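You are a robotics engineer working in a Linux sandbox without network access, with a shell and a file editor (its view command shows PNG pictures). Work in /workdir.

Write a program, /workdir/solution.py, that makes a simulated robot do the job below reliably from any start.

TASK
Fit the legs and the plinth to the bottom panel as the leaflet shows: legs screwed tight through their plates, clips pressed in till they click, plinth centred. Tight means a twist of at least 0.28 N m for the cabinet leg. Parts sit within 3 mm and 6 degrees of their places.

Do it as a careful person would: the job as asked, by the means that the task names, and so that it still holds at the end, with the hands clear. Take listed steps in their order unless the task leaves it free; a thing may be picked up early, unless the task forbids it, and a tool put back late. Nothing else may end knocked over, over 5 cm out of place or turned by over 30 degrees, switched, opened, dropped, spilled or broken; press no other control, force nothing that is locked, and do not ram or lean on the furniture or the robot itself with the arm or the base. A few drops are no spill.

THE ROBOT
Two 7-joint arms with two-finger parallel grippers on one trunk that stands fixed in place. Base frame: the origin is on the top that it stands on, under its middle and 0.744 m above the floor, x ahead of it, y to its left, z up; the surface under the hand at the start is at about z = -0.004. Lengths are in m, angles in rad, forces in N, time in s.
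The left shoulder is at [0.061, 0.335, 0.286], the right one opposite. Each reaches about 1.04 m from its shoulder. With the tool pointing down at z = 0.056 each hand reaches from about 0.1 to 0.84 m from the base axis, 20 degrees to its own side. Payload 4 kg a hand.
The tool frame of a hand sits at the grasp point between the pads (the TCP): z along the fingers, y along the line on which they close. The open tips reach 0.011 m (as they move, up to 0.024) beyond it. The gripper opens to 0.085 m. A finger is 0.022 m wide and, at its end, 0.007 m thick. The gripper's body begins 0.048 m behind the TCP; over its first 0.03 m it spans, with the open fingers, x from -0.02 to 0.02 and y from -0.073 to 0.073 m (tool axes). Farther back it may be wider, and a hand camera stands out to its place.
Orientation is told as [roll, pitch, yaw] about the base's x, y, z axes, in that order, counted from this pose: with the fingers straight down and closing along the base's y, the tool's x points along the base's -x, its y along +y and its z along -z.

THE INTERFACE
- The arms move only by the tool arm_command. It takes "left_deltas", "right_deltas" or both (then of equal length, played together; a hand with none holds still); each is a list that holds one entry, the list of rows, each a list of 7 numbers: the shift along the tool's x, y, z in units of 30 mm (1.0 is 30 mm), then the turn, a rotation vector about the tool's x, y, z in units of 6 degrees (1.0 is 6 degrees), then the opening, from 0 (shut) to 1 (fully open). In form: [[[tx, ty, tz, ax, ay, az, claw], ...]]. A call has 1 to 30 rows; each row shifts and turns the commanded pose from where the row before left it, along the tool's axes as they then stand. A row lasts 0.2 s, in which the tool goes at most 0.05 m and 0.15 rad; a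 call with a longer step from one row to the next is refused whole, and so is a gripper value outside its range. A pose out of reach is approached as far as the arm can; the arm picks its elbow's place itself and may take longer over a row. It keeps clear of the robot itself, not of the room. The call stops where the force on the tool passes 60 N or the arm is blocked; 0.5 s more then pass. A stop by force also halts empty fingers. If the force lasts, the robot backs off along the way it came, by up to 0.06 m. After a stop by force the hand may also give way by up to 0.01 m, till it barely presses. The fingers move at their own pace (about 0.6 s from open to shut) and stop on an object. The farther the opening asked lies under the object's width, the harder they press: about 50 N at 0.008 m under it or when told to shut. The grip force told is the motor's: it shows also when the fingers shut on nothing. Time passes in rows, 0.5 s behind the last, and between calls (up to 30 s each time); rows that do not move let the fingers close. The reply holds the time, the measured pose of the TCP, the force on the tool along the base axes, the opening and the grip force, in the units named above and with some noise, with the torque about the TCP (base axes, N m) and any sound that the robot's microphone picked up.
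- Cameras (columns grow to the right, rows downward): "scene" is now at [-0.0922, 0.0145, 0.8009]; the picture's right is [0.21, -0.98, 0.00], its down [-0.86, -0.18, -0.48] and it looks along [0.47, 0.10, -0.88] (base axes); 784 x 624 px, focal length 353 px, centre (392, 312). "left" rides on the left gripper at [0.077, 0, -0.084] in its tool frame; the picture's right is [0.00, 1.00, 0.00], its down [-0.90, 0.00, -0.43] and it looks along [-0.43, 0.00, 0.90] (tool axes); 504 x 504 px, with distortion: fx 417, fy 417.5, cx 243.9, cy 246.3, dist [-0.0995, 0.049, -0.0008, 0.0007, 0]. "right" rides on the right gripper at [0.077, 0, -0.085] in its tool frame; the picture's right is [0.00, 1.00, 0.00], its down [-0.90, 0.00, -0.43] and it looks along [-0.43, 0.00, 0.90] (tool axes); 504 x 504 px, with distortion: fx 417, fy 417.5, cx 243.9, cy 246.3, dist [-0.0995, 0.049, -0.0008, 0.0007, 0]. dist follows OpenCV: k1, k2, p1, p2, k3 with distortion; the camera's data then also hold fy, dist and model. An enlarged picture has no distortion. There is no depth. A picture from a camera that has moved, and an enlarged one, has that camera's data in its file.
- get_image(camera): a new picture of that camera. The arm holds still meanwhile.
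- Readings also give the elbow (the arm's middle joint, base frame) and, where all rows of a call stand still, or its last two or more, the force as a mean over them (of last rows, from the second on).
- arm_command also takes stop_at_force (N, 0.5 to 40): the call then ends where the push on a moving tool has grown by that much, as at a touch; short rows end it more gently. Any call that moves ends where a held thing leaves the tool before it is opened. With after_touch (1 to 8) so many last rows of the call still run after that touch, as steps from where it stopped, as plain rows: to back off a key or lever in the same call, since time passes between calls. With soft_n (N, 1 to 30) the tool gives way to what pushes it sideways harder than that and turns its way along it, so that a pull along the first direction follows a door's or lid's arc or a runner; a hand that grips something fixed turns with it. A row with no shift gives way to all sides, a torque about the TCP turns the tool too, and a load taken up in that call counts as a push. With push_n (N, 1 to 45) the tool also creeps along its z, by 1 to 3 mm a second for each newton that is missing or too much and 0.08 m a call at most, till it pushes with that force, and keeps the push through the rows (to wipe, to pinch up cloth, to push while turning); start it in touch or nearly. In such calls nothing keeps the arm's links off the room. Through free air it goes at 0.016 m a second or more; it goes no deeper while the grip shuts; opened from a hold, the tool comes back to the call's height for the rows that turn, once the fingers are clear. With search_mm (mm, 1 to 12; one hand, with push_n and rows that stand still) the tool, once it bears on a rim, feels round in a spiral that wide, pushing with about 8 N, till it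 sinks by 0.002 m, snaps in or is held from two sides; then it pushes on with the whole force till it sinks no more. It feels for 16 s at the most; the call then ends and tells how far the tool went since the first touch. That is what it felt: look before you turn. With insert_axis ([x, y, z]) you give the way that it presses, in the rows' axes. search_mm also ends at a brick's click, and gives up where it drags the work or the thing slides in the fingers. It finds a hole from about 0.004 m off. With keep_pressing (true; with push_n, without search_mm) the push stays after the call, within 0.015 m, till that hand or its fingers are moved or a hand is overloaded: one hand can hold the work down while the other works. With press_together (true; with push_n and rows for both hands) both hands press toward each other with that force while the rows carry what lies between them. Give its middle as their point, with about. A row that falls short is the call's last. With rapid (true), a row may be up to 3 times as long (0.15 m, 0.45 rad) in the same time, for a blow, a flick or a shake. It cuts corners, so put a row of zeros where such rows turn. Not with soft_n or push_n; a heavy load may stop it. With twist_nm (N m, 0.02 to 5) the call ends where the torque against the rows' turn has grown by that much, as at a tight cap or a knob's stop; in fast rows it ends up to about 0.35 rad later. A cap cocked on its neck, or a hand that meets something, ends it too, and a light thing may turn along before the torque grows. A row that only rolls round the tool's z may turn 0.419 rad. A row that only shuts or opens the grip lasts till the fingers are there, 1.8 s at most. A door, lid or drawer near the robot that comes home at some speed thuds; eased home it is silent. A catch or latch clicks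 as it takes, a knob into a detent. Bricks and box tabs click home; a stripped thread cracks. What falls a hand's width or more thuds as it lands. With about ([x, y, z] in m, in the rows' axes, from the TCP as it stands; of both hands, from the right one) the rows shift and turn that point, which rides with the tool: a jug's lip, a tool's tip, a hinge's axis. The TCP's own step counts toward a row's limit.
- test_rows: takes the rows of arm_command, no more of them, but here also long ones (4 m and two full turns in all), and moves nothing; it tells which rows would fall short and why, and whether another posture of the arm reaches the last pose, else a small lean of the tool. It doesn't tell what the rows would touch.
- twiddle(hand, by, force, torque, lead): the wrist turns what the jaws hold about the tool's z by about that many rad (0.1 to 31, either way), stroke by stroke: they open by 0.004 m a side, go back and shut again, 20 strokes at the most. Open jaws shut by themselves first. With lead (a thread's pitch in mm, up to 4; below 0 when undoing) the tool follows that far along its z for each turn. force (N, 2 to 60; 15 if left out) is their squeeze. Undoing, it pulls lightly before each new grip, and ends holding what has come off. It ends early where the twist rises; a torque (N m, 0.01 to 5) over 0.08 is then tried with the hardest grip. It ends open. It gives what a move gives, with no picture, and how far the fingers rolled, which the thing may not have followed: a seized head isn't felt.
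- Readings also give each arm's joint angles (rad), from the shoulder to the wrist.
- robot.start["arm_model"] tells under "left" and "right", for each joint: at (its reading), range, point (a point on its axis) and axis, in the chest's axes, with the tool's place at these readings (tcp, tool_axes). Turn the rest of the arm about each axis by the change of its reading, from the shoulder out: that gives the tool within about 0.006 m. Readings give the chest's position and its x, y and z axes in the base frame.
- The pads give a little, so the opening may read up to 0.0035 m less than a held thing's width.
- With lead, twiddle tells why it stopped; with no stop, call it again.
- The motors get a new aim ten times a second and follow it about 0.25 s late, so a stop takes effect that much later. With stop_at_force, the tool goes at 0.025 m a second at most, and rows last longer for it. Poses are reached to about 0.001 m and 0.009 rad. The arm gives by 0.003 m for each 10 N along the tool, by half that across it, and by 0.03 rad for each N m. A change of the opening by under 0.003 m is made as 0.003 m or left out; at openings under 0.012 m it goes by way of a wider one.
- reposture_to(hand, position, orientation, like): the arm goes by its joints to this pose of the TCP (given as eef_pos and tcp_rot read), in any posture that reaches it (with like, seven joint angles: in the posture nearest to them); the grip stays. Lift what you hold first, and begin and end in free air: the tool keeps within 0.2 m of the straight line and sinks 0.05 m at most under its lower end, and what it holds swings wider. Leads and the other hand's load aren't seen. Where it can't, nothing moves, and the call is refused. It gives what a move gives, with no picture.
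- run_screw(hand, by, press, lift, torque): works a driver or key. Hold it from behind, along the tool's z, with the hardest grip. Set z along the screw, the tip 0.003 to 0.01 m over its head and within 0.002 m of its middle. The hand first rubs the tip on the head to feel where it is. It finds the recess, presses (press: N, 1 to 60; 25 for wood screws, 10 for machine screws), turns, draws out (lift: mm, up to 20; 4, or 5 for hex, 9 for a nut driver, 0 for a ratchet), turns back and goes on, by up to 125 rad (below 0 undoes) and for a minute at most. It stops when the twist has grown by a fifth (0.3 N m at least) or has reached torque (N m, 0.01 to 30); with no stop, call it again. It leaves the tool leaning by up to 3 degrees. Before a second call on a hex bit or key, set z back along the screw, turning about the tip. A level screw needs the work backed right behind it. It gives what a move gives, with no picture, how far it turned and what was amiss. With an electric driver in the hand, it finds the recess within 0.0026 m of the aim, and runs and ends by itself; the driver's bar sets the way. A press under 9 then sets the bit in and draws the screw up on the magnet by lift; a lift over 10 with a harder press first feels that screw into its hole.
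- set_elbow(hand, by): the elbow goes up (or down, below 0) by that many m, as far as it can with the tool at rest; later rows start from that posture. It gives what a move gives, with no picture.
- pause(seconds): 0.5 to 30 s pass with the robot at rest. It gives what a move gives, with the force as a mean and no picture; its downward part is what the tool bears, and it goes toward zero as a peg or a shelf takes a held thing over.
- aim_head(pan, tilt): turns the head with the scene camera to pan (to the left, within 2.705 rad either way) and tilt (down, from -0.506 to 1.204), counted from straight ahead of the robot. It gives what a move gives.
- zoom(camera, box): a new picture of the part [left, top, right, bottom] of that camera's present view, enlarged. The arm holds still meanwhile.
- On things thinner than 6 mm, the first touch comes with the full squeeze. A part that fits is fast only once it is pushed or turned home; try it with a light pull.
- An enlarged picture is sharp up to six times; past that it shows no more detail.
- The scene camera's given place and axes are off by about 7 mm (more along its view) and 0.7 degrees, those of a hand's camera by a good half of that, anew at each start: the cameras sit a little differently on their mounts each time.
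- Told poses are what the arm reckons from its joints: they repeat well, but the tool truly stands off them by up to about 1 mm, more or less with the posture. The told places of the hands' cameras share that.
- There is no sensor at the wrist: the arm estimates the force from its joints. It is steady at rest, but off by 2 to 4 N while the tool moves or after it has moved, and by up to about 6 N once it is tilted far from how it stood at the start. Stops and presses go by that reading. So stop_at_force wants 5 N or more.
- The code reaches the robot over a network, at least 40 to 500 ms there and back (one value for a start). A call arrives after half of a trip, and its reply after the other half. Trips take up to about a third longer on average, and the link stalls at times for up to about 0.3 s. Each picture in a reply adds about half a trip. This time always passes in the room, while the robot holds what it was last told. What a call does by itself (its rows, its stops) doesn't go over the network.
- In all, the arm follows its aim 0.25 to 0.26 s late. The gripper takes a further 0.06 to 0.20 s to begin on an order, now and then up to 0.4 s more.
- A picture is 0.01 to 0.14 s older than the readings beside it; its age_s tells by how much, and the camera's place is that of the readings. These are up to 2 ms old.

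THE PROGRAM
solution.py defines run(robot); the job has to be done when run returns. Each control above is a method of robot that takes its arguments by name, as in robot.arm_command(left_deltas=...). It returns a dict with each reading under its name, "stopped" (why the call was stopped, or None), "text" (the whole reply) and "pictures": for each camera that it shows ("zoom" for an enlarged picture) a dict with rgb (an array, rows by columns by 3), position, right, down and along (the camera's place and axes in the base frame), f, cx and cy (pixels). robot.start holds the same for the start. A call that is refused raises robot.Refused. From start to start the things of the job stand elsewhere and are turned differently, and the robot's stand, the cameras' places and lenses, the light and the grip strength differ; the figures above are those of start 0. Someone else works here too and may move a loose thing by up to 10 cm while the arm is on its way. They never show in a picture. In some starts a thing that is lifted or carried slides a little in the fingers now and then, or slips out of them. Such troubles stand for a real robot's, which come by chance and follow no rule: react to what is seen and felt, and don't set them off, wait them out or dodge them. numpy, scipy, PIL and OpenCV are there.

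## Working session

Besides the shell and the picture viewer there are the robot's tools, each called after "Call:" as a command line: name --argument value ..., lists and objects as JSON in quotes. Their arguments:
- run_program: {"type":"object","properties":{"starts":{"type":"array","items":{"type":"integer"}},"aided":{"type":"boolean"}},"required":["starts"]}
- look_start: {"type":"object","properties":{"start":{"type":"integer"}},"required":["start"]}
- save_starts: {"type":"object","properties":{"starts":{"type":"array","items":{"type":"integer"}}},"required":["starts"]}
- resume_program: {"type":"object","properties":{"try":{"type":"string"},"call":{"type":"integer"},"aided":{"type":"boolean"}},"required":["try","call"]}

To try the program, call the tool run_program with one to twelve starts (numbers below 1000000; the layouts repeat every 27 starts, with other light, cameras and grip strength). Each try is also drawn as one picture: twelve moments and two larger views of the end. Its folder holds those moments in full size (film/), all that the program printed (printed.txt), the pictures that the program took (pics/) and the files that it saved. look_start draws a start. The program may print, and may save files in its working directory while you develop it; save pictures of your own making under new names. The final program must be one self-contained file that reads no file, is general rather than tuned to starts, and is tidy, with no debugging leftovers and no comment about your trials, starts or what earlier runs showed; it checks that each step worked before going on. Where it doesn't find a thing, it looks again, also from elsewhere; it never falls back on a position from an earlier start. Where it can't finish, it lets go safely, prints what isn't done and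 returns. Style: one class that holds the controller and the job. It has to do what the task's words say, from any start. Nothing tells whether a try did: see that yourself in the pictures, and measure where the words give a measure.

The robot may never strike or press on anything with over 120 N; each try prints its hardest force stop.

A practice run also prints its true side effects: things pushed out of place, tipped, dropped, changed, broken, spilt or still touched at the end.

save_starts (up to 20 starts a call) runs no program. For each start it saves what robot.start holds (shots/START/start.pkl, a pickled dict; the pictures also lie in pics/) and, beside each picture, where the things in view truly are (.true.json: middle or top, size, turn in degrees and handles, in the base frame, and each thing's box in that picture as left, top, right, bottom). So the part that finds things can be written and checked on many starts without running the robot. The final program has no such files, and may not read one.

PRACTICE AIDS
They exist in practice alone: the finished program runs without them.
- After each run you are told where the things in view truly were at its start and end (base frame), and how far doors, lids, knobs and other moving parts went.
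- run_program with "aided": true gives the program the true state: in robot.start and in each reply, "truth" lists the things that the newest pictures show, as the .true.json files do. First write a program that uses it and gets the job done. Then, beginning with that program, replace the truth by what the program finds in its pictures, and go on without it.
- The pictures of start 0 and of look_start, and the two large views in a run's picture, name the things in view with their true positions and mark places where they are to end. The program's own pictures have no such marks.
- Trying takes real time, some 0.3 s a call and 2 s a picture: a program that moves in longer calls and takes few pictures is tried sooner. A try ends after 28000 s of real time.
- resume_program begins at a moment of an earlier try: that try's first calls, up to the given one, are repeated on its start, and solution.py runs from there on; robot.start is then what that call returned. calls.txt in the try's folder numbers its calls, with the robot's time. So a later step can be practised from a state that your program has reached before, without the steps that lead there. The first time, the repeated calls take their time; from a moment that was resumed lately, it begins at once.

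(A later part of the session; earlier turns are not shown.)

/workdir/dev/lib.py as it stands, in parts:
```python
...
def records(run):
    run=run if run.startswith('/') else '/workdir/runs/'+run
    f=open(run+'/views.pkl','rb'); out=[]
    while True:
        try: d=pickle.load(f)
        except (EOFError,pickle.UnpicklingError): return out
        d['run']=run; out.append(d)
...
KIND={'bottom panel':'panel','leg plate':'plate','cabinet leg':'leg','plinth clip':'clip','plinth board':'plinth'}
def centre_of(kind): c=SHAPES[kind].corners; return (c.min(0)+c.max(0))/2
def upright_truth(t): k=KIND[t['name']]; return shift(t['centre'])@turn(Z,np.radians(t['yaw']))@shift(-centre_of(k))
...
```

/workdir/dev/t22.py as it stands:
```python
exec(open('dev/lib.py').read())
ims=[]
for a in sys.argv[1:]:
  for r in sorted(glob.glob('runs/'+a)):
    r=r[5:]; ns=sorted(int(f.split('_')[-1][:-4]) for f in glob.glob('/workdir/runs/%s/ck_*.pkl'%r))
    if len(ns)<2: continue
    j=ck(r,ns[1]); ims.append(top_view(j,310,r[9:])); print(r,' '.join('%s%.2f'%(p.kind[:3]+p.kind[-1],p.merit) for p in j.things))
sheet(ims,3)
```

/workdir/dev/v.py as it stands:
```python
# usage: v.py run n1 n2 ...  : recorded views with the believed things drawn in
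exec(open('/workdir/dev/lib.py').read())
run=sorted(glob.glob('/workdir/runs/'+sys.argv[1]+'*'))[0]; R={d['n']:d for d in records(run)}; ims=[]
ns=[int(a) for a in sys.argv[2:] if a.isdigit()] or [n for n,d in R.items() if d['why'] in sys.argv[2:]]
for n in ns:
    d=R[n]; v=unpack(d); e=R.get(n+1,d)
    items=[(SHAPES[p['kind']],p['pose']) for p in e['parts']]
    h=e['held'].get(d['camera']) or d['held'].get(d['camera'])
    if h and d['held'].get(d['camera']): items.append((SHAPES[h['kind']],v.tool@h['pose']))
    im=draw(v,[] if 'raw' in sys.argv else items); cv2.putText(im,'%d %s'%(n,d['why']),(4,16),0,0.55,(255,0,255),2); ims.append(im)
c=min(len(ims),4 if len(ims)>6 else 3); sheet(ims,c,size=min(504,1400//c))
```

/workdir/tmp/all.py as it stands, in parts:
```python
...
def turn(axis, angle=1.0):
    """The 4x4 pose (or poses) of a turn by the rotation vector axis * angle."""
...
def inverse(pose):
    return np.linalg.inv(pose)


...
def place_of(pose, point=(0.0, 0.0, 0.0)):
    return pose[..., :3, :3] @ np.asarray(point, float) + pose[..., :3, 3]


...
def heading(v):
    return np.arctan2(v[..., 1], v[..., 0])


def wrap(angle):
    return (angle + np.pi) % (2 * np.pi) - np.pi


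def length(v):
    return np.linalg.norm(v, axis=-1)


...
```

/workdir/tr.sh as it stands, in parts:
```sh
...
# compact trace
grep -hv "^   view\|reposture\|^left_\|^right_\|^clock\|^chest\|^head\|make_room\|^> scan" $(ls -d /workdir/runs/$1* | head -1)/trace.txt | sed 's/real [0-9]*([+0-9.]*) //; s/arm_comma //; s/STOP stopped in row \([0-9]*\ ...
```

```bash
cd /workdir && awk '/view 206 /,0' runs/023_start25/trace.txt | grep -v reposture | sed 's/real [0-9]*([+0-9.]*) //' | cut -c1-200
```

```text
   view 206 left scan pics/821_zoom.png
   #767 t=1740.5(+1.8) arm_comma l p [0.5061, 0.0349, 0.2865] F [-1.3, 1.0, 0.2] T [-0.28, -0.15, -0.07] w 0.0852 0.1   
   view 207 left scan pics/823_zoom.png
   #769 t=1742.2(+1.7) arm_comma l p [0.5241, 0.1049, 0.2866] F [0.3, 0.7, 0.2] T [-0.16, 0.08, -0.1] w 0.0852 0.1   
   view 208 left scan pics/825_zoom.png
seen plinth p=(522.0 79.2 3.8) r=(-0.0 0.0 80.8) 0.85 0.85 moved [-0.7142 -0.6786  2.4903]
> plan_pick ('plinth', array([0.522, 0.079, 0.004]))
pick plan right 0.1 of 0.1 p=(0.0 0.0 75.6) r=(0.0 0.0 0.0)
> make_room left 
   #773 t=1750.1(+1.0) arm_comma r p [0.521, 0.0798, 0.1544] F [1.2, 1.7, 1.2] T [-0.16, 0.28, 0.2] w 0.0256 0.1   
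   view 209 right look_at pics/829_zoom.png
before grasp p=(-1.1 -0.9 -0.0) r=(0.0 0.0 0.0) 0.86
   #775 t=1751.8(+1.7) arm_comma r p [0.5206, 0.0807, 0.1144] F [-1.1, 1.5, 0.1] T [-0.21, -0.21, 0.14] w 0.0256 0.1   
   view 210 right look_at pics/831_zoom.png
before grasp p=(-2.4 -0.9 -0.0) r=(0.0 0.0 0.0) 0.85
   #777 t=1755.1(+3.3) arm_comma r p [0.5215, 0.0818, 0.0786] F [-0.5, 0.8, 1.7] T [-0.27, 0.04, 0.24] w 0.0256 0.1 {'stop_at_force': 9}  
   #778 t=1756.5(+1.4) arm_comma r p [0.5221, 0.0811, 0.0801] F [-1.2, 2.2, 2.9] T [-0.92, 0.1, -0.06] w 0.01 69.9   
   #779 t=1758.4(+1.9) arm_comma r p [0.5219, 0.0815, 0.1594] F [0.1, 0.7, -2.7] T [-0.01, 0.08, 0.0] w 0.01 69.7   
CHECKPOINT 779 plinth
> advance plinth
> deliver right
   view 211 right look_at pics/835_zoom.png
in hand p=(-6.0 -0.1 -4.5) r=(0.2 0.6 0.1) 0.85
> insert 
> make_room left 
   view 212 right look_at pics/839_zoom.png
in hand p=(6.0 0.1 0.9) r=(-0.2 0.1 -0.0) 0.91
FAIL insert the plinth has slid in the fingers
FAIL deliver the plinth has slid in the fingers
FAIL advance the plinth has slid in the fingers
> recover
   #785 t=1767.8(+1.8) arm_comma r p [0.3139, 0.2052, 0.1735] F [-0.7, 1.9, 0.5] T [-0.33, -0.23, 0.3] w 0.01 69.6   
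CHECKPOINT 785 plinth
> advance plinth
> deliver right
   view 213 right look_at pics/841_zoom.png
in hand p=(-6.0 -0.0 0.1) r=(0.1 -0.1 -0.1) 0.92
> insert 
   view 214 right look_at pics/843_zoom.png
in hand p=(-0.0 -0.0 0.1) r=(0.1 -0.1 0.1) 0.92
   #789 t=1771.8(+1.8) arm_comma r p [0.3406, 0.1931, 0.2024] F [0.0, 1.7, -0.5] T [-0.47, 0.07, -0.19] w 0.01 69.6   
   view 215 right insert pics/845_zoom.png
panel p=(-0.0 -0.8 -0.0) r=(-0.0 -0.0 -0.4) 0.56
   #791 t=1773.5(+1.7) arm_comma r p [0.3141, 0.2053, 0.2024] F [0.1, 1.5, 0.3] T [-0.35, -0.05, 0.01] w 0.01 69.7   
   #792 t=1775.7(+2.2) arm_comma r p [0.3143, 0.206, 0.1212] F [0.9, 1.1, 0.5] T [-0.23, 0.08, 0.26] w 0.01 69.7   
   #793 t=1776.7(+1.0) arm_comma r p [0.3145, 0.2058, 0.1229] F [0.9, 1.1, 0.7] T [-0.25, 0.1, 0.16] w 0.01 69.5   
   #794 t=1781.9(+5.2) arm_comma r p [0.3146, 0.2049, 0.0941] F [0.8, 0.4, 5.0] T [-0.44, 0.03, 0.33] w 0.01 69.6 {'stop_at_force': 7}  
SHORT [ 0.4216 -0.5845 -3.0735]
   view 216 right look_at pics/851_zoom.png
in hand p=(0.0 -0.1 0.0) r=(0.2 0.0 -0.0) 0.91
off p=(-0.2 0.2 -3.0) r=(0.0 0.4 0.0)
   #796 t=1784.2(+2.3) arm_comma r p [0.3145, 0.2049, 0.094] F [0.4, 1.4, 1.4] T [-0.28, 0.01, 0.28] w 0.0175 0.0   
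   #797 t=1785.9(+1.7) arm_comma r p [0.3148, 0.2049, 0.1671] F [0.7, 0.4, -0.9] T [-0.26, 0.21, -0.12] w 0.0175 0.0   
CHECKPOINT 797 plinth
> advance plinth
> review plinth
> scan [0.396 0.174 0.036] 0.36
> make_room right 
   view 217 left scan pics/856_zoom.png
   #801 t=1794.3(+1.8) arm_comma l p [0.3603, 0.1432, 0.2833] F [-0.1, 0.3, 1.3] T [-0.21, 0.1, -0.15] w 0.0852 0.1   
   view 218 left scan pics/858_zoom.png
   #803 t=1796.0(+1.7) arm_comma l p [0.4112, 0.1943, 0.2837] F [0.6, 0.4, 1.0] T [-0.13, 0.21, -0.12] w 0.0852 0.1   
   view 219 left scan pics/860_zoom.png
panel p=(-2.6 1.2 0.2) r=(0.0 0.0 -0.0) 0.97
review plinth p=(-2.0 -0.0 -0.0) r=(-0.0 -0.0 0.1) 0.69
CHECKPOINT 804 plinth
> advance plinth
> centre ('plinth', array([0.319, 0.214, 0.018]))
> make_room left 
   #807 t=1805.0(+1.5) arm_comma r p [0.3178, 0.2154, 0.1694] F [0.4, 1.1, -0.5] T [-0.3, 0.12, 0.0] w 0.0204 0.1   
   view 220 right look_at pics/864_zoom.png
before grasp p=(-0.0 -1.3 -0.0) r=(0.0 0.0 -0.0) 0.84
   #809 t=1806.8(+1.8) arm_comma r p [0.3184, 0.2143, 0.1289] F [0.4, 2.0, 0.7] T [-0.38, 0.02, 0.05] w 0.0204 0.0   
   view 221 right look_at pics/866_zoom.png
before grasp p=(-0.0 -1.3 -0.0) r=(0.0 0.0 -0.0) 0.84
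   #811 t=1810.0(+3.2) arm_comma r p [0.3175, 0.2145, 0.0932] F [0.9, 1.4, 1.6] T [-0.43, 0.19, 0.17] w 0.0204 0.0 {'stop_at_force': 9}  
   #812 t=1811.5(+1.5) arm_comma r p [0.3174, 0.2147, 0.0935] F [1.2, 0.0, 0.9] T [-0.37, 0.11, 0.19] w 0.01 69.9   
   #813 t=1812.7(+1.2) arm_comma r p [0.3168, 0.2131, 0.0964] F [1.7, 1.8, -1.9] T [-0.37, 0.14, -0.01] w 0.01 69.7   
   #814 t=1814.9(+2.2) arm_comma r p [0.3171, 0.2129, 0.0935] F [1.3, 1.7, 0.6] T [-0.29, 0.02, 0.18] w 0.01 70.0 {'stop_at_force': 7} STOP stopped in row 5 (right hand): the force on the tool changed
   #815 t=1816.1(+1.2) arm_comma r p [0.3166, 0.2129, 0.0933] F [0.5, 1.8, -0.2] T [-0.31, 0.06, 0.12] w 0.0164 0.0   
   #816 t=1817.7(+1.6) arm_comma r p [0.3165, 0.2123, 0.1685] F [0.6, 1.3, -0.5] T [-0.26, 0.2, -0.03] w 0.0164 0.1   
CHECKPOINT 816 plinth
> advance plinth
> review plinth
> scan [0.399 0.176 0.036] 0.36
> make_room right 
   view 222 left scan pics/875_zoom.png
   #820 t=1826.0(+1.8) arm_comma l p [0.3528, 0.167, 0.2841] F [-0.3, 0.9, 1.3] T [-0.23, 0.09, -0.04] w 0.0852 0.0   
   view 223 left scan pics/877_zoom.png
   #822 t=1827.8(+1.8) arm_comma l p [0.4219, 0.1859, 0.2826] F [-0.1, 1.0, 1.1] T [-0.18, 0.1, -0.04] w 0.0852 0.2   
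   view 224 left scan pics/879_zoom.png
panel p=(-0.3 0.2 -0.1) r=(-0.0 0.0 0.0) 0.95
review plinth p=(-2.7 -0.1 -0.0) r=(0.0 0.0 0.2) 0.56
CHECKPOINT 823 plinth
> advance plinth
> centre ('plinth', array([0.32 , 0.215, 0.018]))
> make_room left 
   #826 t=1836.1(+1.5) arm_comma r p [0.3184, 0.2158, 0.1684] F [1.5, 1.5, 0.2] T [-0.45, 0.11, 0.11] w 0.0196 0.1   
   view 225 right look_at pics/883_zoom.png
before grasp p=(-0.0 -1.6 -0.0) r=(0.0 0.0 0.0) 0.84
   #828 t=1837.7(+1.6) arm_comma r p [0.3184, 0.2161, 0.1301] F [-0.5, 0.0, -0.5] T [-0.12, -0.18, -0.12] w 0.0196 0.0   
   view 226 right look_at pics/885_zoom.png
before grasp p=(-0.0 -1.5 -0.0) r=(0.0 0.0 -0.0) 0.83
   #830 t=1841.2(+3.5) arm_comma r p [0.3179, 0.2157, 0.0936] F [0.7, 3.1, 1.5] T [-0.46, 0.09, 0.25] w 0.0196 0.1 {'stop_at_force': 9}  
   #831 t=1842.7(+1.5) arm_comma r p [0.3178, 0.2155, 0.0934] F [0.8, 2.6, 1.9] T [-0.35, 0.18, 0.26] w 0.01 69.4   
   #832 t=1844.1(+1.4) arm_comma r p [0.3169, 0.2131, 0.0967] F [1.1, 3.0, -0.9] T [-0.56, 0.19, 0.02] w 0.01 69.7   
   #833 t=1846.4(+2.3) arm_comma r p [0.3171, 0.2134, 0.0931] F [0.8, 1.7, 1.3] T [-0.43, 0.03, 0.15] w 0.01 69.7 {'stop_at_force': 7} STOP stopped in row 5 (right hand): the force on the tool changed
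   #834 t=1848.1(+1.7) arm_comma r p [0.3171, 0.2134, 0.093] F [0.5, 1.5, 1.0] T [-0.36, 0.03, 0.16] w 0.0175 0.1   
   #835 t=1849.7(+1.6) arm_comma r p [0.3168, 0.2131, 0.168] F [0.6, 1.4, -1.0] T [-0.2, 0.27, -0.01] w 0.0175 0.0   
CHECKPOINT 835 plinth
> advance plinth
> review plinth
> scan [0.399 0.176 0.036] 0.36
> make_room right 
   view 227 left scan pics/894_zoom.png
   #839 t=1857.6(+1.8) arm_comma l p [0.3558, 0.191, 0.2845] F [1.7, 0.5, 0.7] T [-0.14, 0.27, -0.15] w 0.0852 0.0   
   view 228 left scan pics/896_zoom.png
   #841 t=1859.5(+1.9) arm_comma l p [0.4234, 0.173, 0.282] F [0.3, 0.1, -1.3] T [-0.23, 0.13, -0.01] w 0.0852 0.1   
   view 229 left scan pics/898_zoom.png
panel p=(0.2 0.5 -0.1) r=(-0.0 0.0 -0.0) 0.94
review plinth p=(-1.6 0.0 -0.0) r=(0.0 0.0 0.0) 0.54
CHECKPOINT 842 plinth
> advance plinth
> centre ('plinth', array([0.32 , 0.214, 0.018]))
> make_room left 
   #845 t=1867.8(+1.6) arm_comma r p [0.3181, 0.2143, 0.1687] F [1.0, 2.1, 0.8] T [-0.38, 0.1, 0.21] w 0.0204 0.1   
   view 230 right look_at pics/902_zoom.png
before grasp p=(-0.0 -2.1 -0.0) r=(0.0 0.0 -0.0) 0.85
   #847 t=1869.5(+1.7) arm_comma r p [0.3178, 0.2139, 0.1284] F [0.7, 3.3, -1.4] T [-0.36, 0.26, 0.08] w 0.0204 0.0   
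   view 231 right look_at pics/904_zoom.png
before grasp p=(-0.0 -1.9 -0.0) r=(0.0 0.0 -0.1) 0.75
   #849 t=1872.7(+3.2) arm_comma r p [0.3179, 0.2152, 0.0945] F [0.2, 2.1, 0.4] T [-0.38, 0.03, 0.13] w 0.0204 0.1 {'stop_at_force': 9}  
   #850 t=1874.2(+1.5) arm_comma r p [0.3181, 0.2153, 0.095] F [-0.2, 2.6, 0.6] T [-0.41, 0.01, 0.12] w 0.01 69.7   
   #851 t=1875.4(+1.2) arm_comma r p [0.3174, 0.2141, 0.0979] F [1.1, 2.4, -0.8] T [-0.41, 0.2, 0.0] w 0.01 69.2   
   #852 t=1877.2(+1.8) arm_comma r p [0.3175, 0.2144, 0.0952] F [0.0, 0.3, 5.2] T [-0.4, 0.03, 0.28] w 0.01 69.8 {'stop_at_force': 7}  
   #853 t=1878.9(+1.7) arm_comma r p [0.3174, 0.2143, 0.0951] F [0.6, 2.0, 0.3] T [-0.35, 0.0, 0.28] w 0.0175 0.0   
   #854 t=1880.5(+1.6) arm_comma r p [0.3173, 0.2143, 0.167] F [0.9, 2.2, -0.3] T [-0.41, 0.16, 0.01] w 0.0175 0.1   
CHECKPOINT 854 plinth
> advance plinth
> review plinth
> scan [0.399 0.176 0.036] 0.36
> make_room right 
   view 232 left scan pics/914_zoom.png
   #858 t=1888.1(+1.7) arm_comma l p [0.3693, 0.2108, 0.2844] F [0.4, 0.4, 1.5] T [-0.12, 0.11, 0.03] w 0.0852 0.1   
   view 233 left scan pics/916_zoom.png
   #860 t=1890.0(+1.9) arm_comma l p [0.4195, 0.1589, 0.2821] F [-0.7, -0.3, 0.6] T [-0.04, -0.08, -0.01] w 0.0852 0.1   
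   view 234 left scan pics/918_zoom.png
panel p=(0.2 0.3 0.0) r=(0.0 0.0 0.0) 0.96
review plinth p=(-1.2 -0.1 -0.0) r=(0.0 0.0 0.0) 0.55
CHECKPOINT 861 plinth
> advance plinth
> centre ('plinth', array([0.319, 0.213, 0.018]))
> recover
> stand_clear
> make_room left 
> make_room right 
CHECKPOINT 861 end
EVAL  plate xy1.4 z0 leg xy0.8 z0 clip xy0.9 z0 plinth xy14.4 z0
```

```bash
cd /workdir && export OMP_NUM_THREADS=1; python3 dev/v.py 023_start25 206 208 217 232 233 234
```

```text
(no output)
```

View /workdir/tmp/a.png

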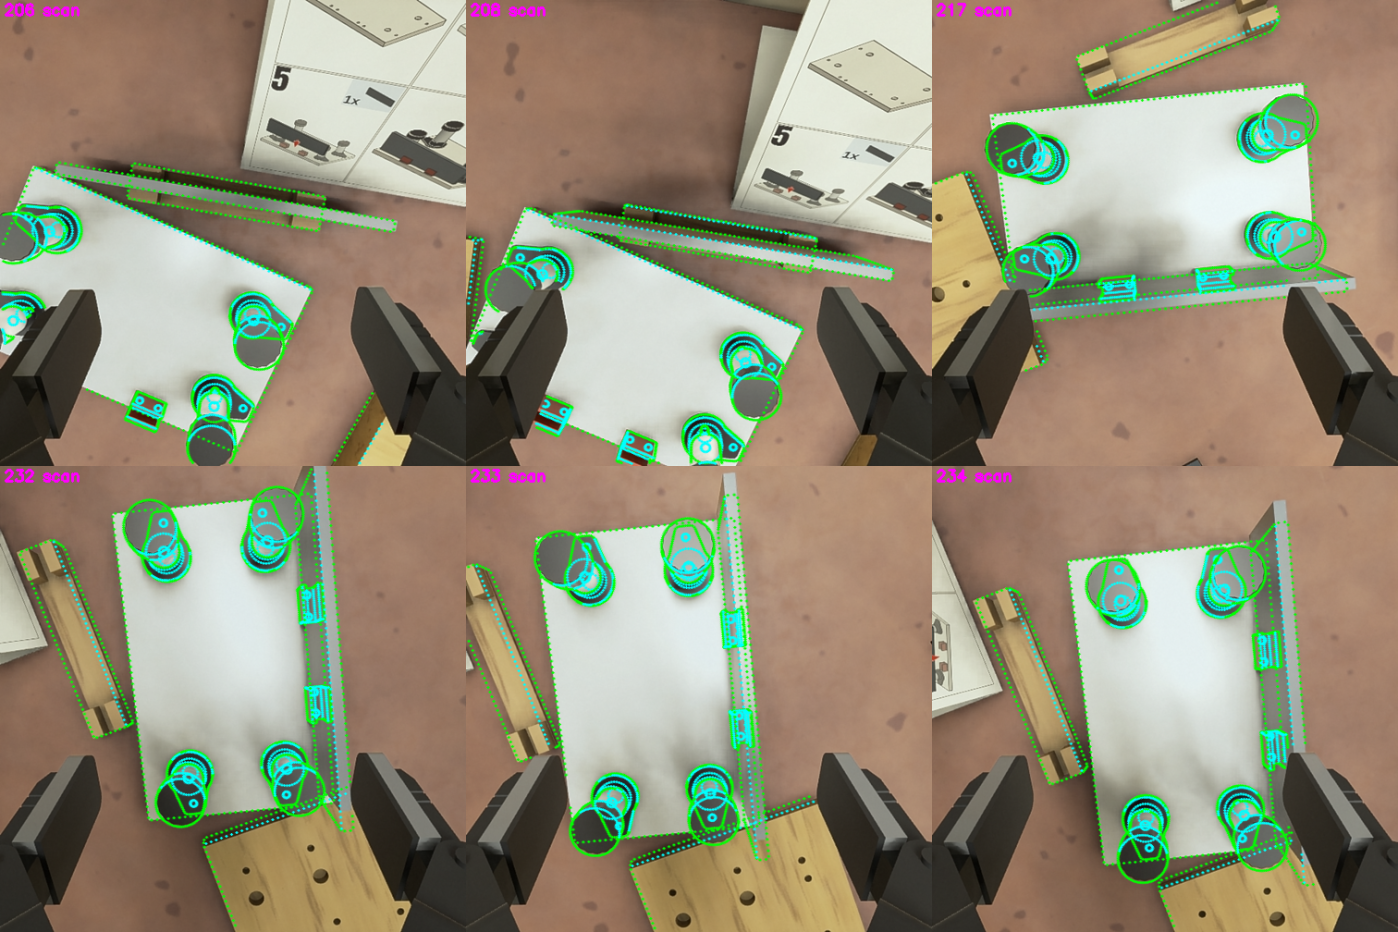

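```bash
cd /workdir && export OMP_NUM_THREADS=1; for s in 1 0 6 25; do echo == $s; grep -B1 "^panel p" runs/023_start$s/trace.txt | grep -v "^--" | paste - - | awk '{printf "%s%s:%s ", $2, substr($4,1,1), $NF}'; echo; done; python3 dev/v.py 023_start1 $(grep -B2 "FAIL .* the panel is not" runs/023_start1/trace.txt | grep "   view" | awk '{print $2}' | head -6)
```

```text
== 1
29s:0.81 37i:0.92 46i:0.95 55i:0.74 64i:0.74 68s:0.88 76i:0.72 92i:0.63 101i:0.98 110i:0.34 113s:0.87 116i:0.31 119s:0.85 122i:0.31 125s:0.87 128i:0.38 131s:0.85 134i:0.26 137s:0.84 140i:0.19 143s:0.84 146i:0.36 149s:0.86 152i:0.91 156s:0.88 162t:0.50 168t:0.62 174t:0.68 180t:0.28 183s:0.27 189s:0.84 200i:0.78 214i:0.68 225i:0.99 229s:0.96 234s:0.96 
== 0
29s:0.69 37i:0.76 46i:0.68 55i:0.79 76i:0.67 99s:0.86 114i:0.69 118s:0.81 143i:0.52 152i:0.95 161i:0.31 164s:0.86 167i:0.67 189i:0.81 193s:0.78 199t:0.40 205t:0.40 208s:0.43 214t:0.21 217s:0.80 223t:0.31 226s:0.72 237i:0.74 249i:0.66 264i:0.74 268s:0.89 273s:0.92 
== 6
29s:0.84 37i:0.87 52i:0.95 61i:0.94 72i:0.75 95s:0.81 105i:0.68 125s:0.91 133i:0.82 142i:0.89 155i:0.15 158s:0.72 161i:0.93 170i:0.90 176s:0.89 182t:0.36 185s:0.91 193s:0.05 199s:0.87 205t:0.45 211t:0.60 217t:0.43 246i:0.59 
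== 25
32s:0.77 40i:0.80 49i:0.80 58i:0.92 67i:0.87 71s:0.87 86i:0.41 99i:0.60 108i:0.97 120i:0.29 123s:0.85 126i:0.33 129s:0.84 132i:0.45 136s:0.87 142t:0.44 150s:0.06 156s:0.85 162t:0.66 169s:0.86 175t:0.54 181t:0.52 192i:0.71 204i:0.93 215i:0.56 219s:0.97 224s:0.95 229s:0.94 234s:0.96 
```

View /workdir/tmp/a.png

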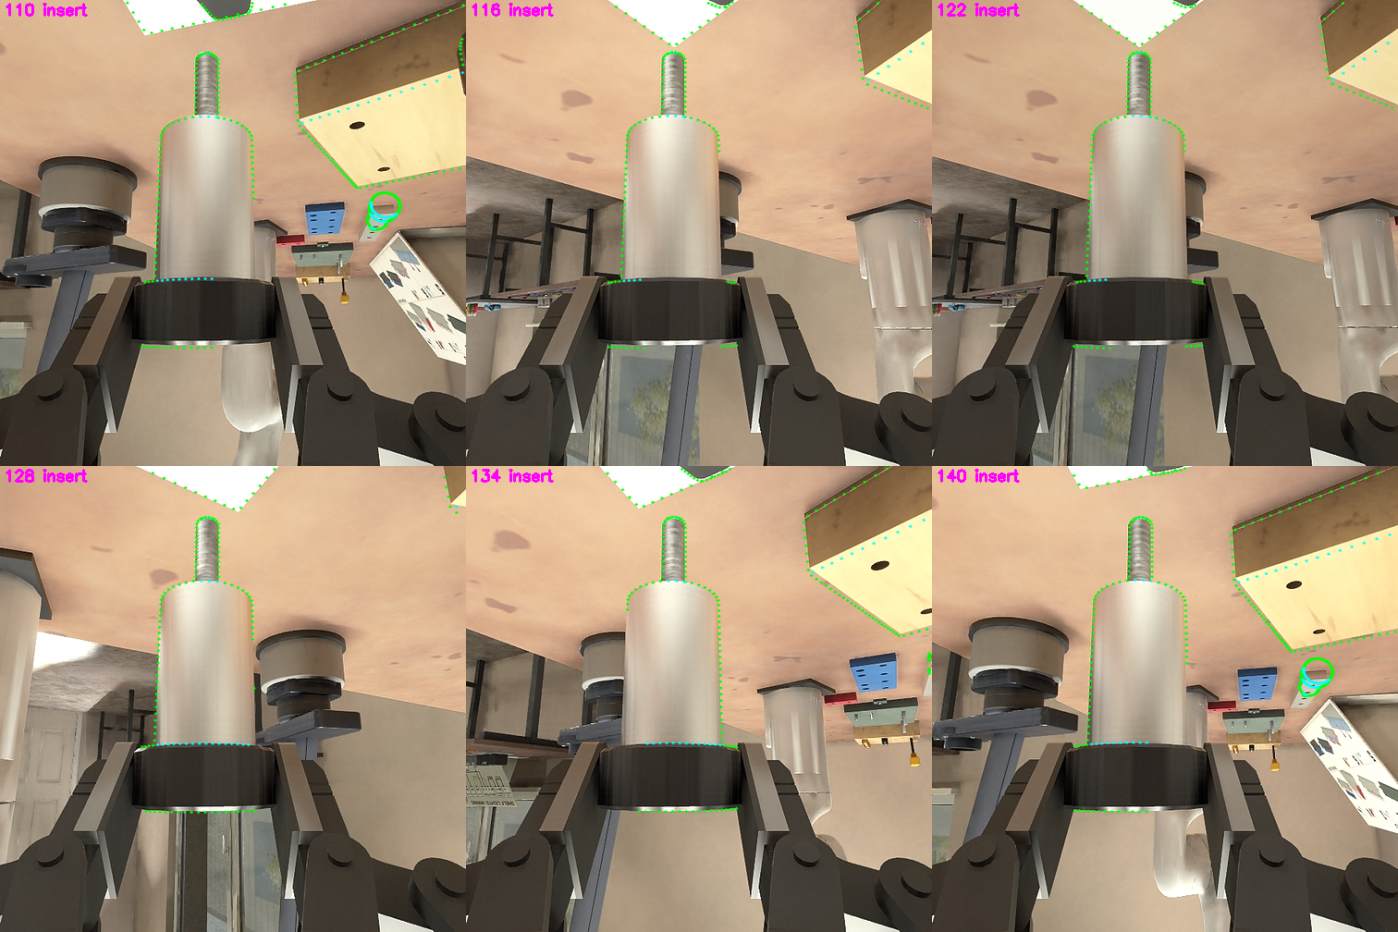

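```bash
cd /workdir && for s in 0 6 25; do echo == $s; grep -v "^   view\|^   #" runs/023_start$s/trace.txt | grep -B5 "FAIL advance no clear\|FAIL advance reposture" | grep -v "^FAIL\|^--" | cut -c1-70 | paste -sd'|' | sed 's/CHECKPOINT/\nCK/g' | cut -c1-420; done
```

```text
== 0
deliver inf 10.922892780782234 None|> set_down |> make_room right |deliver inf 11.279726914170006 None|> set_down |> make_room right |deliver inf 11.886740116378668 None|> set_down |> make_room right |deliver inf 11.323334036787047 None|> set_down |> make_room right |deliver inf 10.402152451618395 None|> set_down |> make_room right |seen leg p=(-279.4 -218.5 8.9) r=(-86.1 51.2 102.5) 0.59 0.91 moved [-|> plan_pick ('
== 6
deliver inf 11.00801307558481 7.123393538820226|> hand_over |in hand p=(-0.7 1.6 0.9) r=(-1.2 0.5 -0.5) 0.88|deliver inf 11.75119620280923 9.11288427487045|> hand_over |in hand p=(-0.7 0.1 -0.0) r=(-0.3 0.0 -0.0) 0.90
== 25
seen leg p=(149.5 -200.9 11.6) r=(-101.9 38.9 120.8) 0.61 0.82 moved [|> plan_pick ('leg', array([ 0.15 , -0.201,  0.012]))|pick plan right 2.8 of 2.8 p=(-6.7 0.0 68.7) r=(0.0 -30.0 0.0)|> make_room left |   REFUSED reposture_to reposture_to was refused: it found no way ther|   REFUSED reposture_to reposture_to was refused: it found no way ther
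```

```bash
cd /workdir && export OMP_NUM_THREADS=1; cat > ev.sh <<'E'
#!/bin/bash
# one line per step of a run
grep -h "^CHECKPOINT\|^pick plan\|^deliver\|^FAIL advance\|^FAIL recover\|^> set_down\|^> hand_over\|^> insert\|^> tighten\|^> press\|^> centre\|^> search\|^> review\|^> inspect\|^seen\|^off\|^twist\|^EVAL\|^> nudge\|^> shift" $(ls -d /workdir/runs/$1 | head -1)/trace.txt | sed -E "s/^> inspect \('([a-z]*)', array\(\[ *([-0-9.]*) *, *([-0-9.]*).*/@\2,\3/; s/^seen [a-z]* p=\([^)]*\) r=\([^)]*\) ([0-9.]*) ([-0-9.]*).*/\1\/\2/; s/^pick plan (.)[a-z]* ([0-9.]*) of ([0-9.]*).*/pick \1 \2\/\3/; s/^deliver ([0-9inf]*)[.0-9]* ([0-9inf]*)[.0-9]* ([0-9None]*).*/[\1 \2 \3]/; s/^off p=\(([^)]*)\).*/(\1)/; s/^twist ([0-9.]* [a-z]* [0-9.]*).*/\1/; s/^> ([a-z_]*).*/\1/; s/^FAIL [a-z]* /!! /; s/^CHECKPOINT ([0-9]*) (.*)/#\1 \2/" | cut -c1-60 | paste -sd' ' | sed 's/ #/\n/g'
E
chmod +x ev.sh; ./ev.sh 023_start0 | head -60; python3 dev/t22.py '023_start0' '023_start3' '023_start6' '023_start7' '023_start8' '023_start25' >/dev/null
```

```text
#0 plate
67 plate @0.445,0.396 0.66/1.01 pick l 0.3/0.3
81 plate insert (0.2 0.2 -2.5)
91 plate @0.576,0.488 0.70/1.16 pick l 0.5/0.5
106 plate insert (-0.1 0.1 -2.6)
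116 plate @0.892,0.218 0.68/1.11 pick l 0.5/0.5
131 plate insert (-0.0 -0.3 -4.1)
142 plate @0.626,0.603 0.64/1.06 pick l 0.3/0.3
157 plate insert !! stopped (left hand): the held thing left the tool; the co
160 plate @0.59,0.441 0.19/0.19 !! the plate is not where it was
173 plate @0.514,0.56 0.60/0.93 pick l 2.9/5.2
187 plate insert (0.0 -0.4 5.4) (-0.4 0.2 5.5) (0.7 0.1 5.3) (-0.0 0.0 5.2) (1.4 0.1 5.4) (1.1 0.5 5.4) (-0.6 1.8 5.3) (-1.5 -0.1 5.3) (-0.2 -0.8 5.4) (-0.1 -0.5 5.5) !! the plate does not go in !! no clear way for the right arm
264 plate [inf 10 None] set_down !! no clear way for the left arm
266 plate [inf 11 None] set_down !! no clear way for the left arm
268 plate [inf 11 None] set_down !! no clear way for the left arm
270 plate [inf 11 None] set_down !! no clear way for the left arm
272 plate [inf 10 None] set_down !! no clear way for the left arm
274 plate [inf 10 None] set_down
282 plate @0.435,0.432 0.70/1.17 pick l 2.7/4.4
298 plate [5 11 None] insert (0.5 -0.1 -1.1)
308 plate review
315 plate
315 plate
315 plate
315 plate
315 leg @0.311,-0.051 0.59/0.93 pick r 0.6/4.6
329 leg [inf 4 None] set_down
339 leg @0.111,-0.131 0.56/0.86 pick l 0.9/4.9
357 leg [inf 4 None] set_down
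365 leg @0.021,0.111 0.54/0.85 pick r 1.2/5.8
380 leg [inf 4 5] hand_over
392 leg insert (-0.9 1.0 0.8)
403 leg @0.165,0.26 0.47/0.68 pick l 1.0/1.0
419 leg insert (-0.3 0.2 1.1)
430 leg @0.448,0.426 0.52/0.79 pick l 0.7/0.7
446 leg insert !! the panel is not where it was
462 leg insert (0.0 1.0 2.2)
474 leg @-0.272,-0.213 0.59/0.91 pick l 0.4/0.4 !! no clear way for the left arm
483 leg @-0.279,-0.218 0.57/0.88 pick l 1.6/2.6 !! no clear way for the left arm
489 leg @-0.279,-0.218 0.59/0.91 pick r 1.8/2.8
503 leg insert !! no clear way for the right arm
505 leg insert !! no clear way for the right arm
508 leg insert !! no clear way for the right arm
510 leg insert !! no clear way for the right arm
512 leg insert !! no clear way for the right arm
514 leg insert !! no clear way for the right arm
516 leg insert !! no clear way for the right arm
518 leg insert (-0.7 0.5 2.8)
530 leg review
537 leg tighten 1.5 left 1.2
594 leg tighten 1.3 left 1.2 !! the panel is not where it was
661 leg tighten 1.5 right 1.2 !! the panel is not where it was
726 leg tighten 1.5 right 1.2 !! the panel is not where it was
791 clip @0.561,0.344 0.56/1.00 pick l 1.8/6.6
805 clip [inf 5 5] hand_over
817 clip insert (0.5 0.4 -1.9)
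830 clip @0.735,0.126 0.75/1.17 pick l 1.4/6.3
849 clip [inf 7 5] hand_over
863 clip insert (0.3 0.4 3.8) (-0.5 0.1 -1.9)
881 plinth @0.58,0.083 0.87/0.87 pick r 0.1/0.1
```

View /workdir/tmp/a.png

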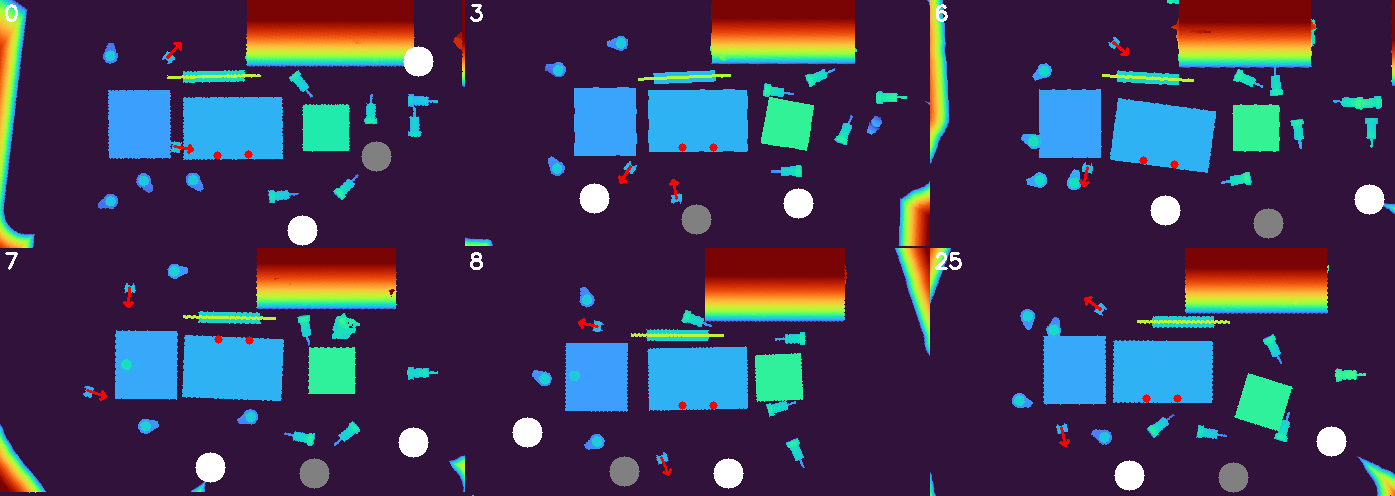

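```bash
cd /workdir && export OMP_NUM_THREADS=1; awk '/CHECKPOINT 187/,/CHECKPOINT 264/' runs/023_start0/trace.txt | grep -v "^   #" | head -16 | cut -c1-120; ./ev.sh 023_start6 | head -18; awk '/CHECKPOINT 0/,/CHECKPOINT [1-9]/' runs/023_start7/trace.txt | grep "view" | tail -3;  grep -B30 -m1 "FAIL insert the plate does not" runs/023_start6/trace.txt | grep "view\|in hand" | tail -4
```

```text
CHECKPOINT 187 plate
> advance plate
> deliver left
   view 74 left look_at pics/214_zoom.png
in hand p=(-0.1 -1.7 -1.0) r=(0.5 -0.0 1.0) 0.60
> insert 
   view 75 left look_at pics/216_zoom.png
in hand p=(-0.3 0.1 0.1) r=(-0.0 -0.3 0.4) 0.64
   view 76 left insert pics/217_zoom.png
panel p=(1.5 2.9 -0.0) r=(0.0 -0.0 0.0) 0.67
SHORT [-0.5238  0.2182  5.2384]
   view 77 left look_at pics/221_zoom.png
in hand p=(-0.3 0.1 0.2) r=(-0.2 0.1 0.0) 0.63
off p=(0.0 -0.4 5.4) r=(-0.2 0.0 0.2)
   view 78 left look_at pics/223_zoom.png
in hand p=(0.4 -0.3 -0.7) r=(0.1 -0.1 -0.0) 0.62
#0 plate
61 plate @0.166,0.622 0.74/1.20 pick l 0.8/0.8
75 plate insert (0.2 0.9 6.0) (-0.4 -0.5 5.9) (-0.6 0.5 6.4) (-0.6 -0.3 -0.3)
103 plate @0.306,0.744 0.72/1.10 pick l 0.6/0.6
118 plate insert (0.6 0.0 -0.3)
128 plate @0.18,0.732 0.73/1.19 pick l 0.1/0.5
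143 plate insert (0.2 -0.6 3.8) (0.3 -0.1 -0.1)
159 plate @0.531,0.699 0.75/1.17 pick l 0.8/0.8
174 plate insert (0.3 -0.2 6.2) (0.1 -0.0 6.0) (-0.5 0.2 5.8) (0.1 0.5 6.2) (-0.1 -0.2 6.0) (0.3 1.4 7.3) (-0.8 1.9 7.2) (-0.9 -0.5 6.0) (-1.2 -1.2 6.5) (0.2 -1.5 6.2) !! the plate does not go in
249 plate [inf 6 None] set_down
258 plate @0.41,-0.14 0.73/1.10 pick r 1.4/2.0
276 plate insert (-0.2 -1.3 5.2) (-0.4 0.4 4.8) (-0.1 0.3 5.3) (0.4 -0.6 5.8) (1.6 -0.4 5.4) (0.5 1.6 5.6) (-1.0 1.2 5.6) (-1.3 2.3 10.0) (0.1 -1.8 0.9)
335 plate review
342 plate
342 plate
342 plate
342 plate
342 leg @0.145,0.118 0.70/0.94 pick l 1.1/1.1
   view 30 left scan pics/076_zoom.png
   view 31 left scan pics/078_zoom.png
   view 32 left scan pics/080_zoom.png
   view 91 left look_at pics/267_zoom.png
in hand p=(-0.1 -0.4 -0.6) r=(0.0 0.0 0.8) 0.59
   view 92 left look_at pics/269_zoom.png
in hand p=(0.5 0.1 0.3) r=(0.0 -0.0 0.0) 0.60
```

```bash
cd /workdir && export OMP_NUM_THREADS=1; python3 dev/v.py 023_start0 76 77 79; cp tmp/a.png tmp/b.png; python3 dev/v.py 023_start6 72 73 37;  cp tmp/a.png tmp/c.png; python3 dev/v.py 023_start7 30 31 32 raw; python3 -c "
import cv2,numpy as np
cv2.imwrite('tmp/a.png',np.vstack([cv2.imread('tmp/%s.png'%k) for k in 'bca']))"
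cat > dev/t24.py <<'E'
# believed panel pose against the truth at each insertion
exec(open('dev/lib.py').read())
for a in sys.argv[1:]:
  for r in sorted(glob.glob('/workdir/runs/'+a)):
    R=records(r); out=[]
    for d,e in zip(R,R[1:]):
        if d['why']!='insert' or e['why']=='insert': continue
        P=[t for t in d['truth'] if t['name']=='bottom panel']
        if not P: continue
        T=upright_truth(P[0]); B=[p['pose'] for p in e['parts'] if p['kind']=='panel'][0]
        if T[:3,0]@B[:3,0]<0: T=T@turn(Z,np.pi)
        h=d['held'][d['camera']]; H=d['tool']@h['pose']; at=place_of(inverse(B)@H)*[1,1,0]
        c=place_of(H,centre_of(h['kind'])); t=min([t for t in d['truth'] if KIND.get(t['name'])==h['kind']],key=lambda t:length(c-t['centre']))
        out.append('%d%s%s seat%s part%s'%(d['n'],h['kind'][:2],d['camera'][0],np.round((place_of(B,at)-place_of(T,at))*1e3,1),np.round((c-t['centre'])*1e3,1))+(' yaw %.1f'%np.degrees(wrap(2*(heading(H[:,0])-np.radians(t['yaw'])))/2) if h['kind']=='plate' else ''))
    print(r[14:]); print('\n'.join(' '.join(o.split()) for o in out))
E
python3 dev/t24.py 023_start6 023_start0 | grep -v "le[lr]"
```

```text
023_start6
37pll seat[ 0.2 -0.5 0.8] part[ 1.3 -0.9 0.3] yaw 9.0
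52pll seat[0.6 0. 0.8] part[0.3 0.3 0.1] yaw 0.2
61pll seat[0.3 0. 0.8] part[-0.4 0.1 -0.2] yaw -2.5
72pll seat[ 0.4 -1.1 0.8] part[ 1.5 -1. -0.8] yaw 8.1
105plr seat[ 1.3 -1.6 0.6] part[ 0.1 -1.1 -1.1] yaw -0.9
246cll seat[-0.6 -0.7 0.5] part[-3.8 1.2 -1.6]
023_start0
37pll seat[0.2 0.2 1.7] part[-0.3 1.1 -2.5] yaw -0.4
46pll seat[0.9 1. 1.7] part[ 0.6 0.6 -1.5] yaw -0.1
55pll seat[1.5 0.3 1.7] part[ 0.4 0.9 -2.9] yaw -0.4
76pll seat[ 1.9 -2.4 1.7] part[ 0.6 -1.1 -1.8] yaw 3.3
114pll seat[ 0.5 -0.1 0.6] part[ 0.6 -0.2 -1.3] yaw -0.3
237clr seat[ 0.7 -0.8 1.7] part[ 0.3 -0.6 -0.6]
249clr seat[ 0.4 -0.7 1.7] part[-0.5 -0.8 -2.2]
264plr seat[ 0.5 -0.2 1.7] part[ 2.6 1.3 -1.1]
```

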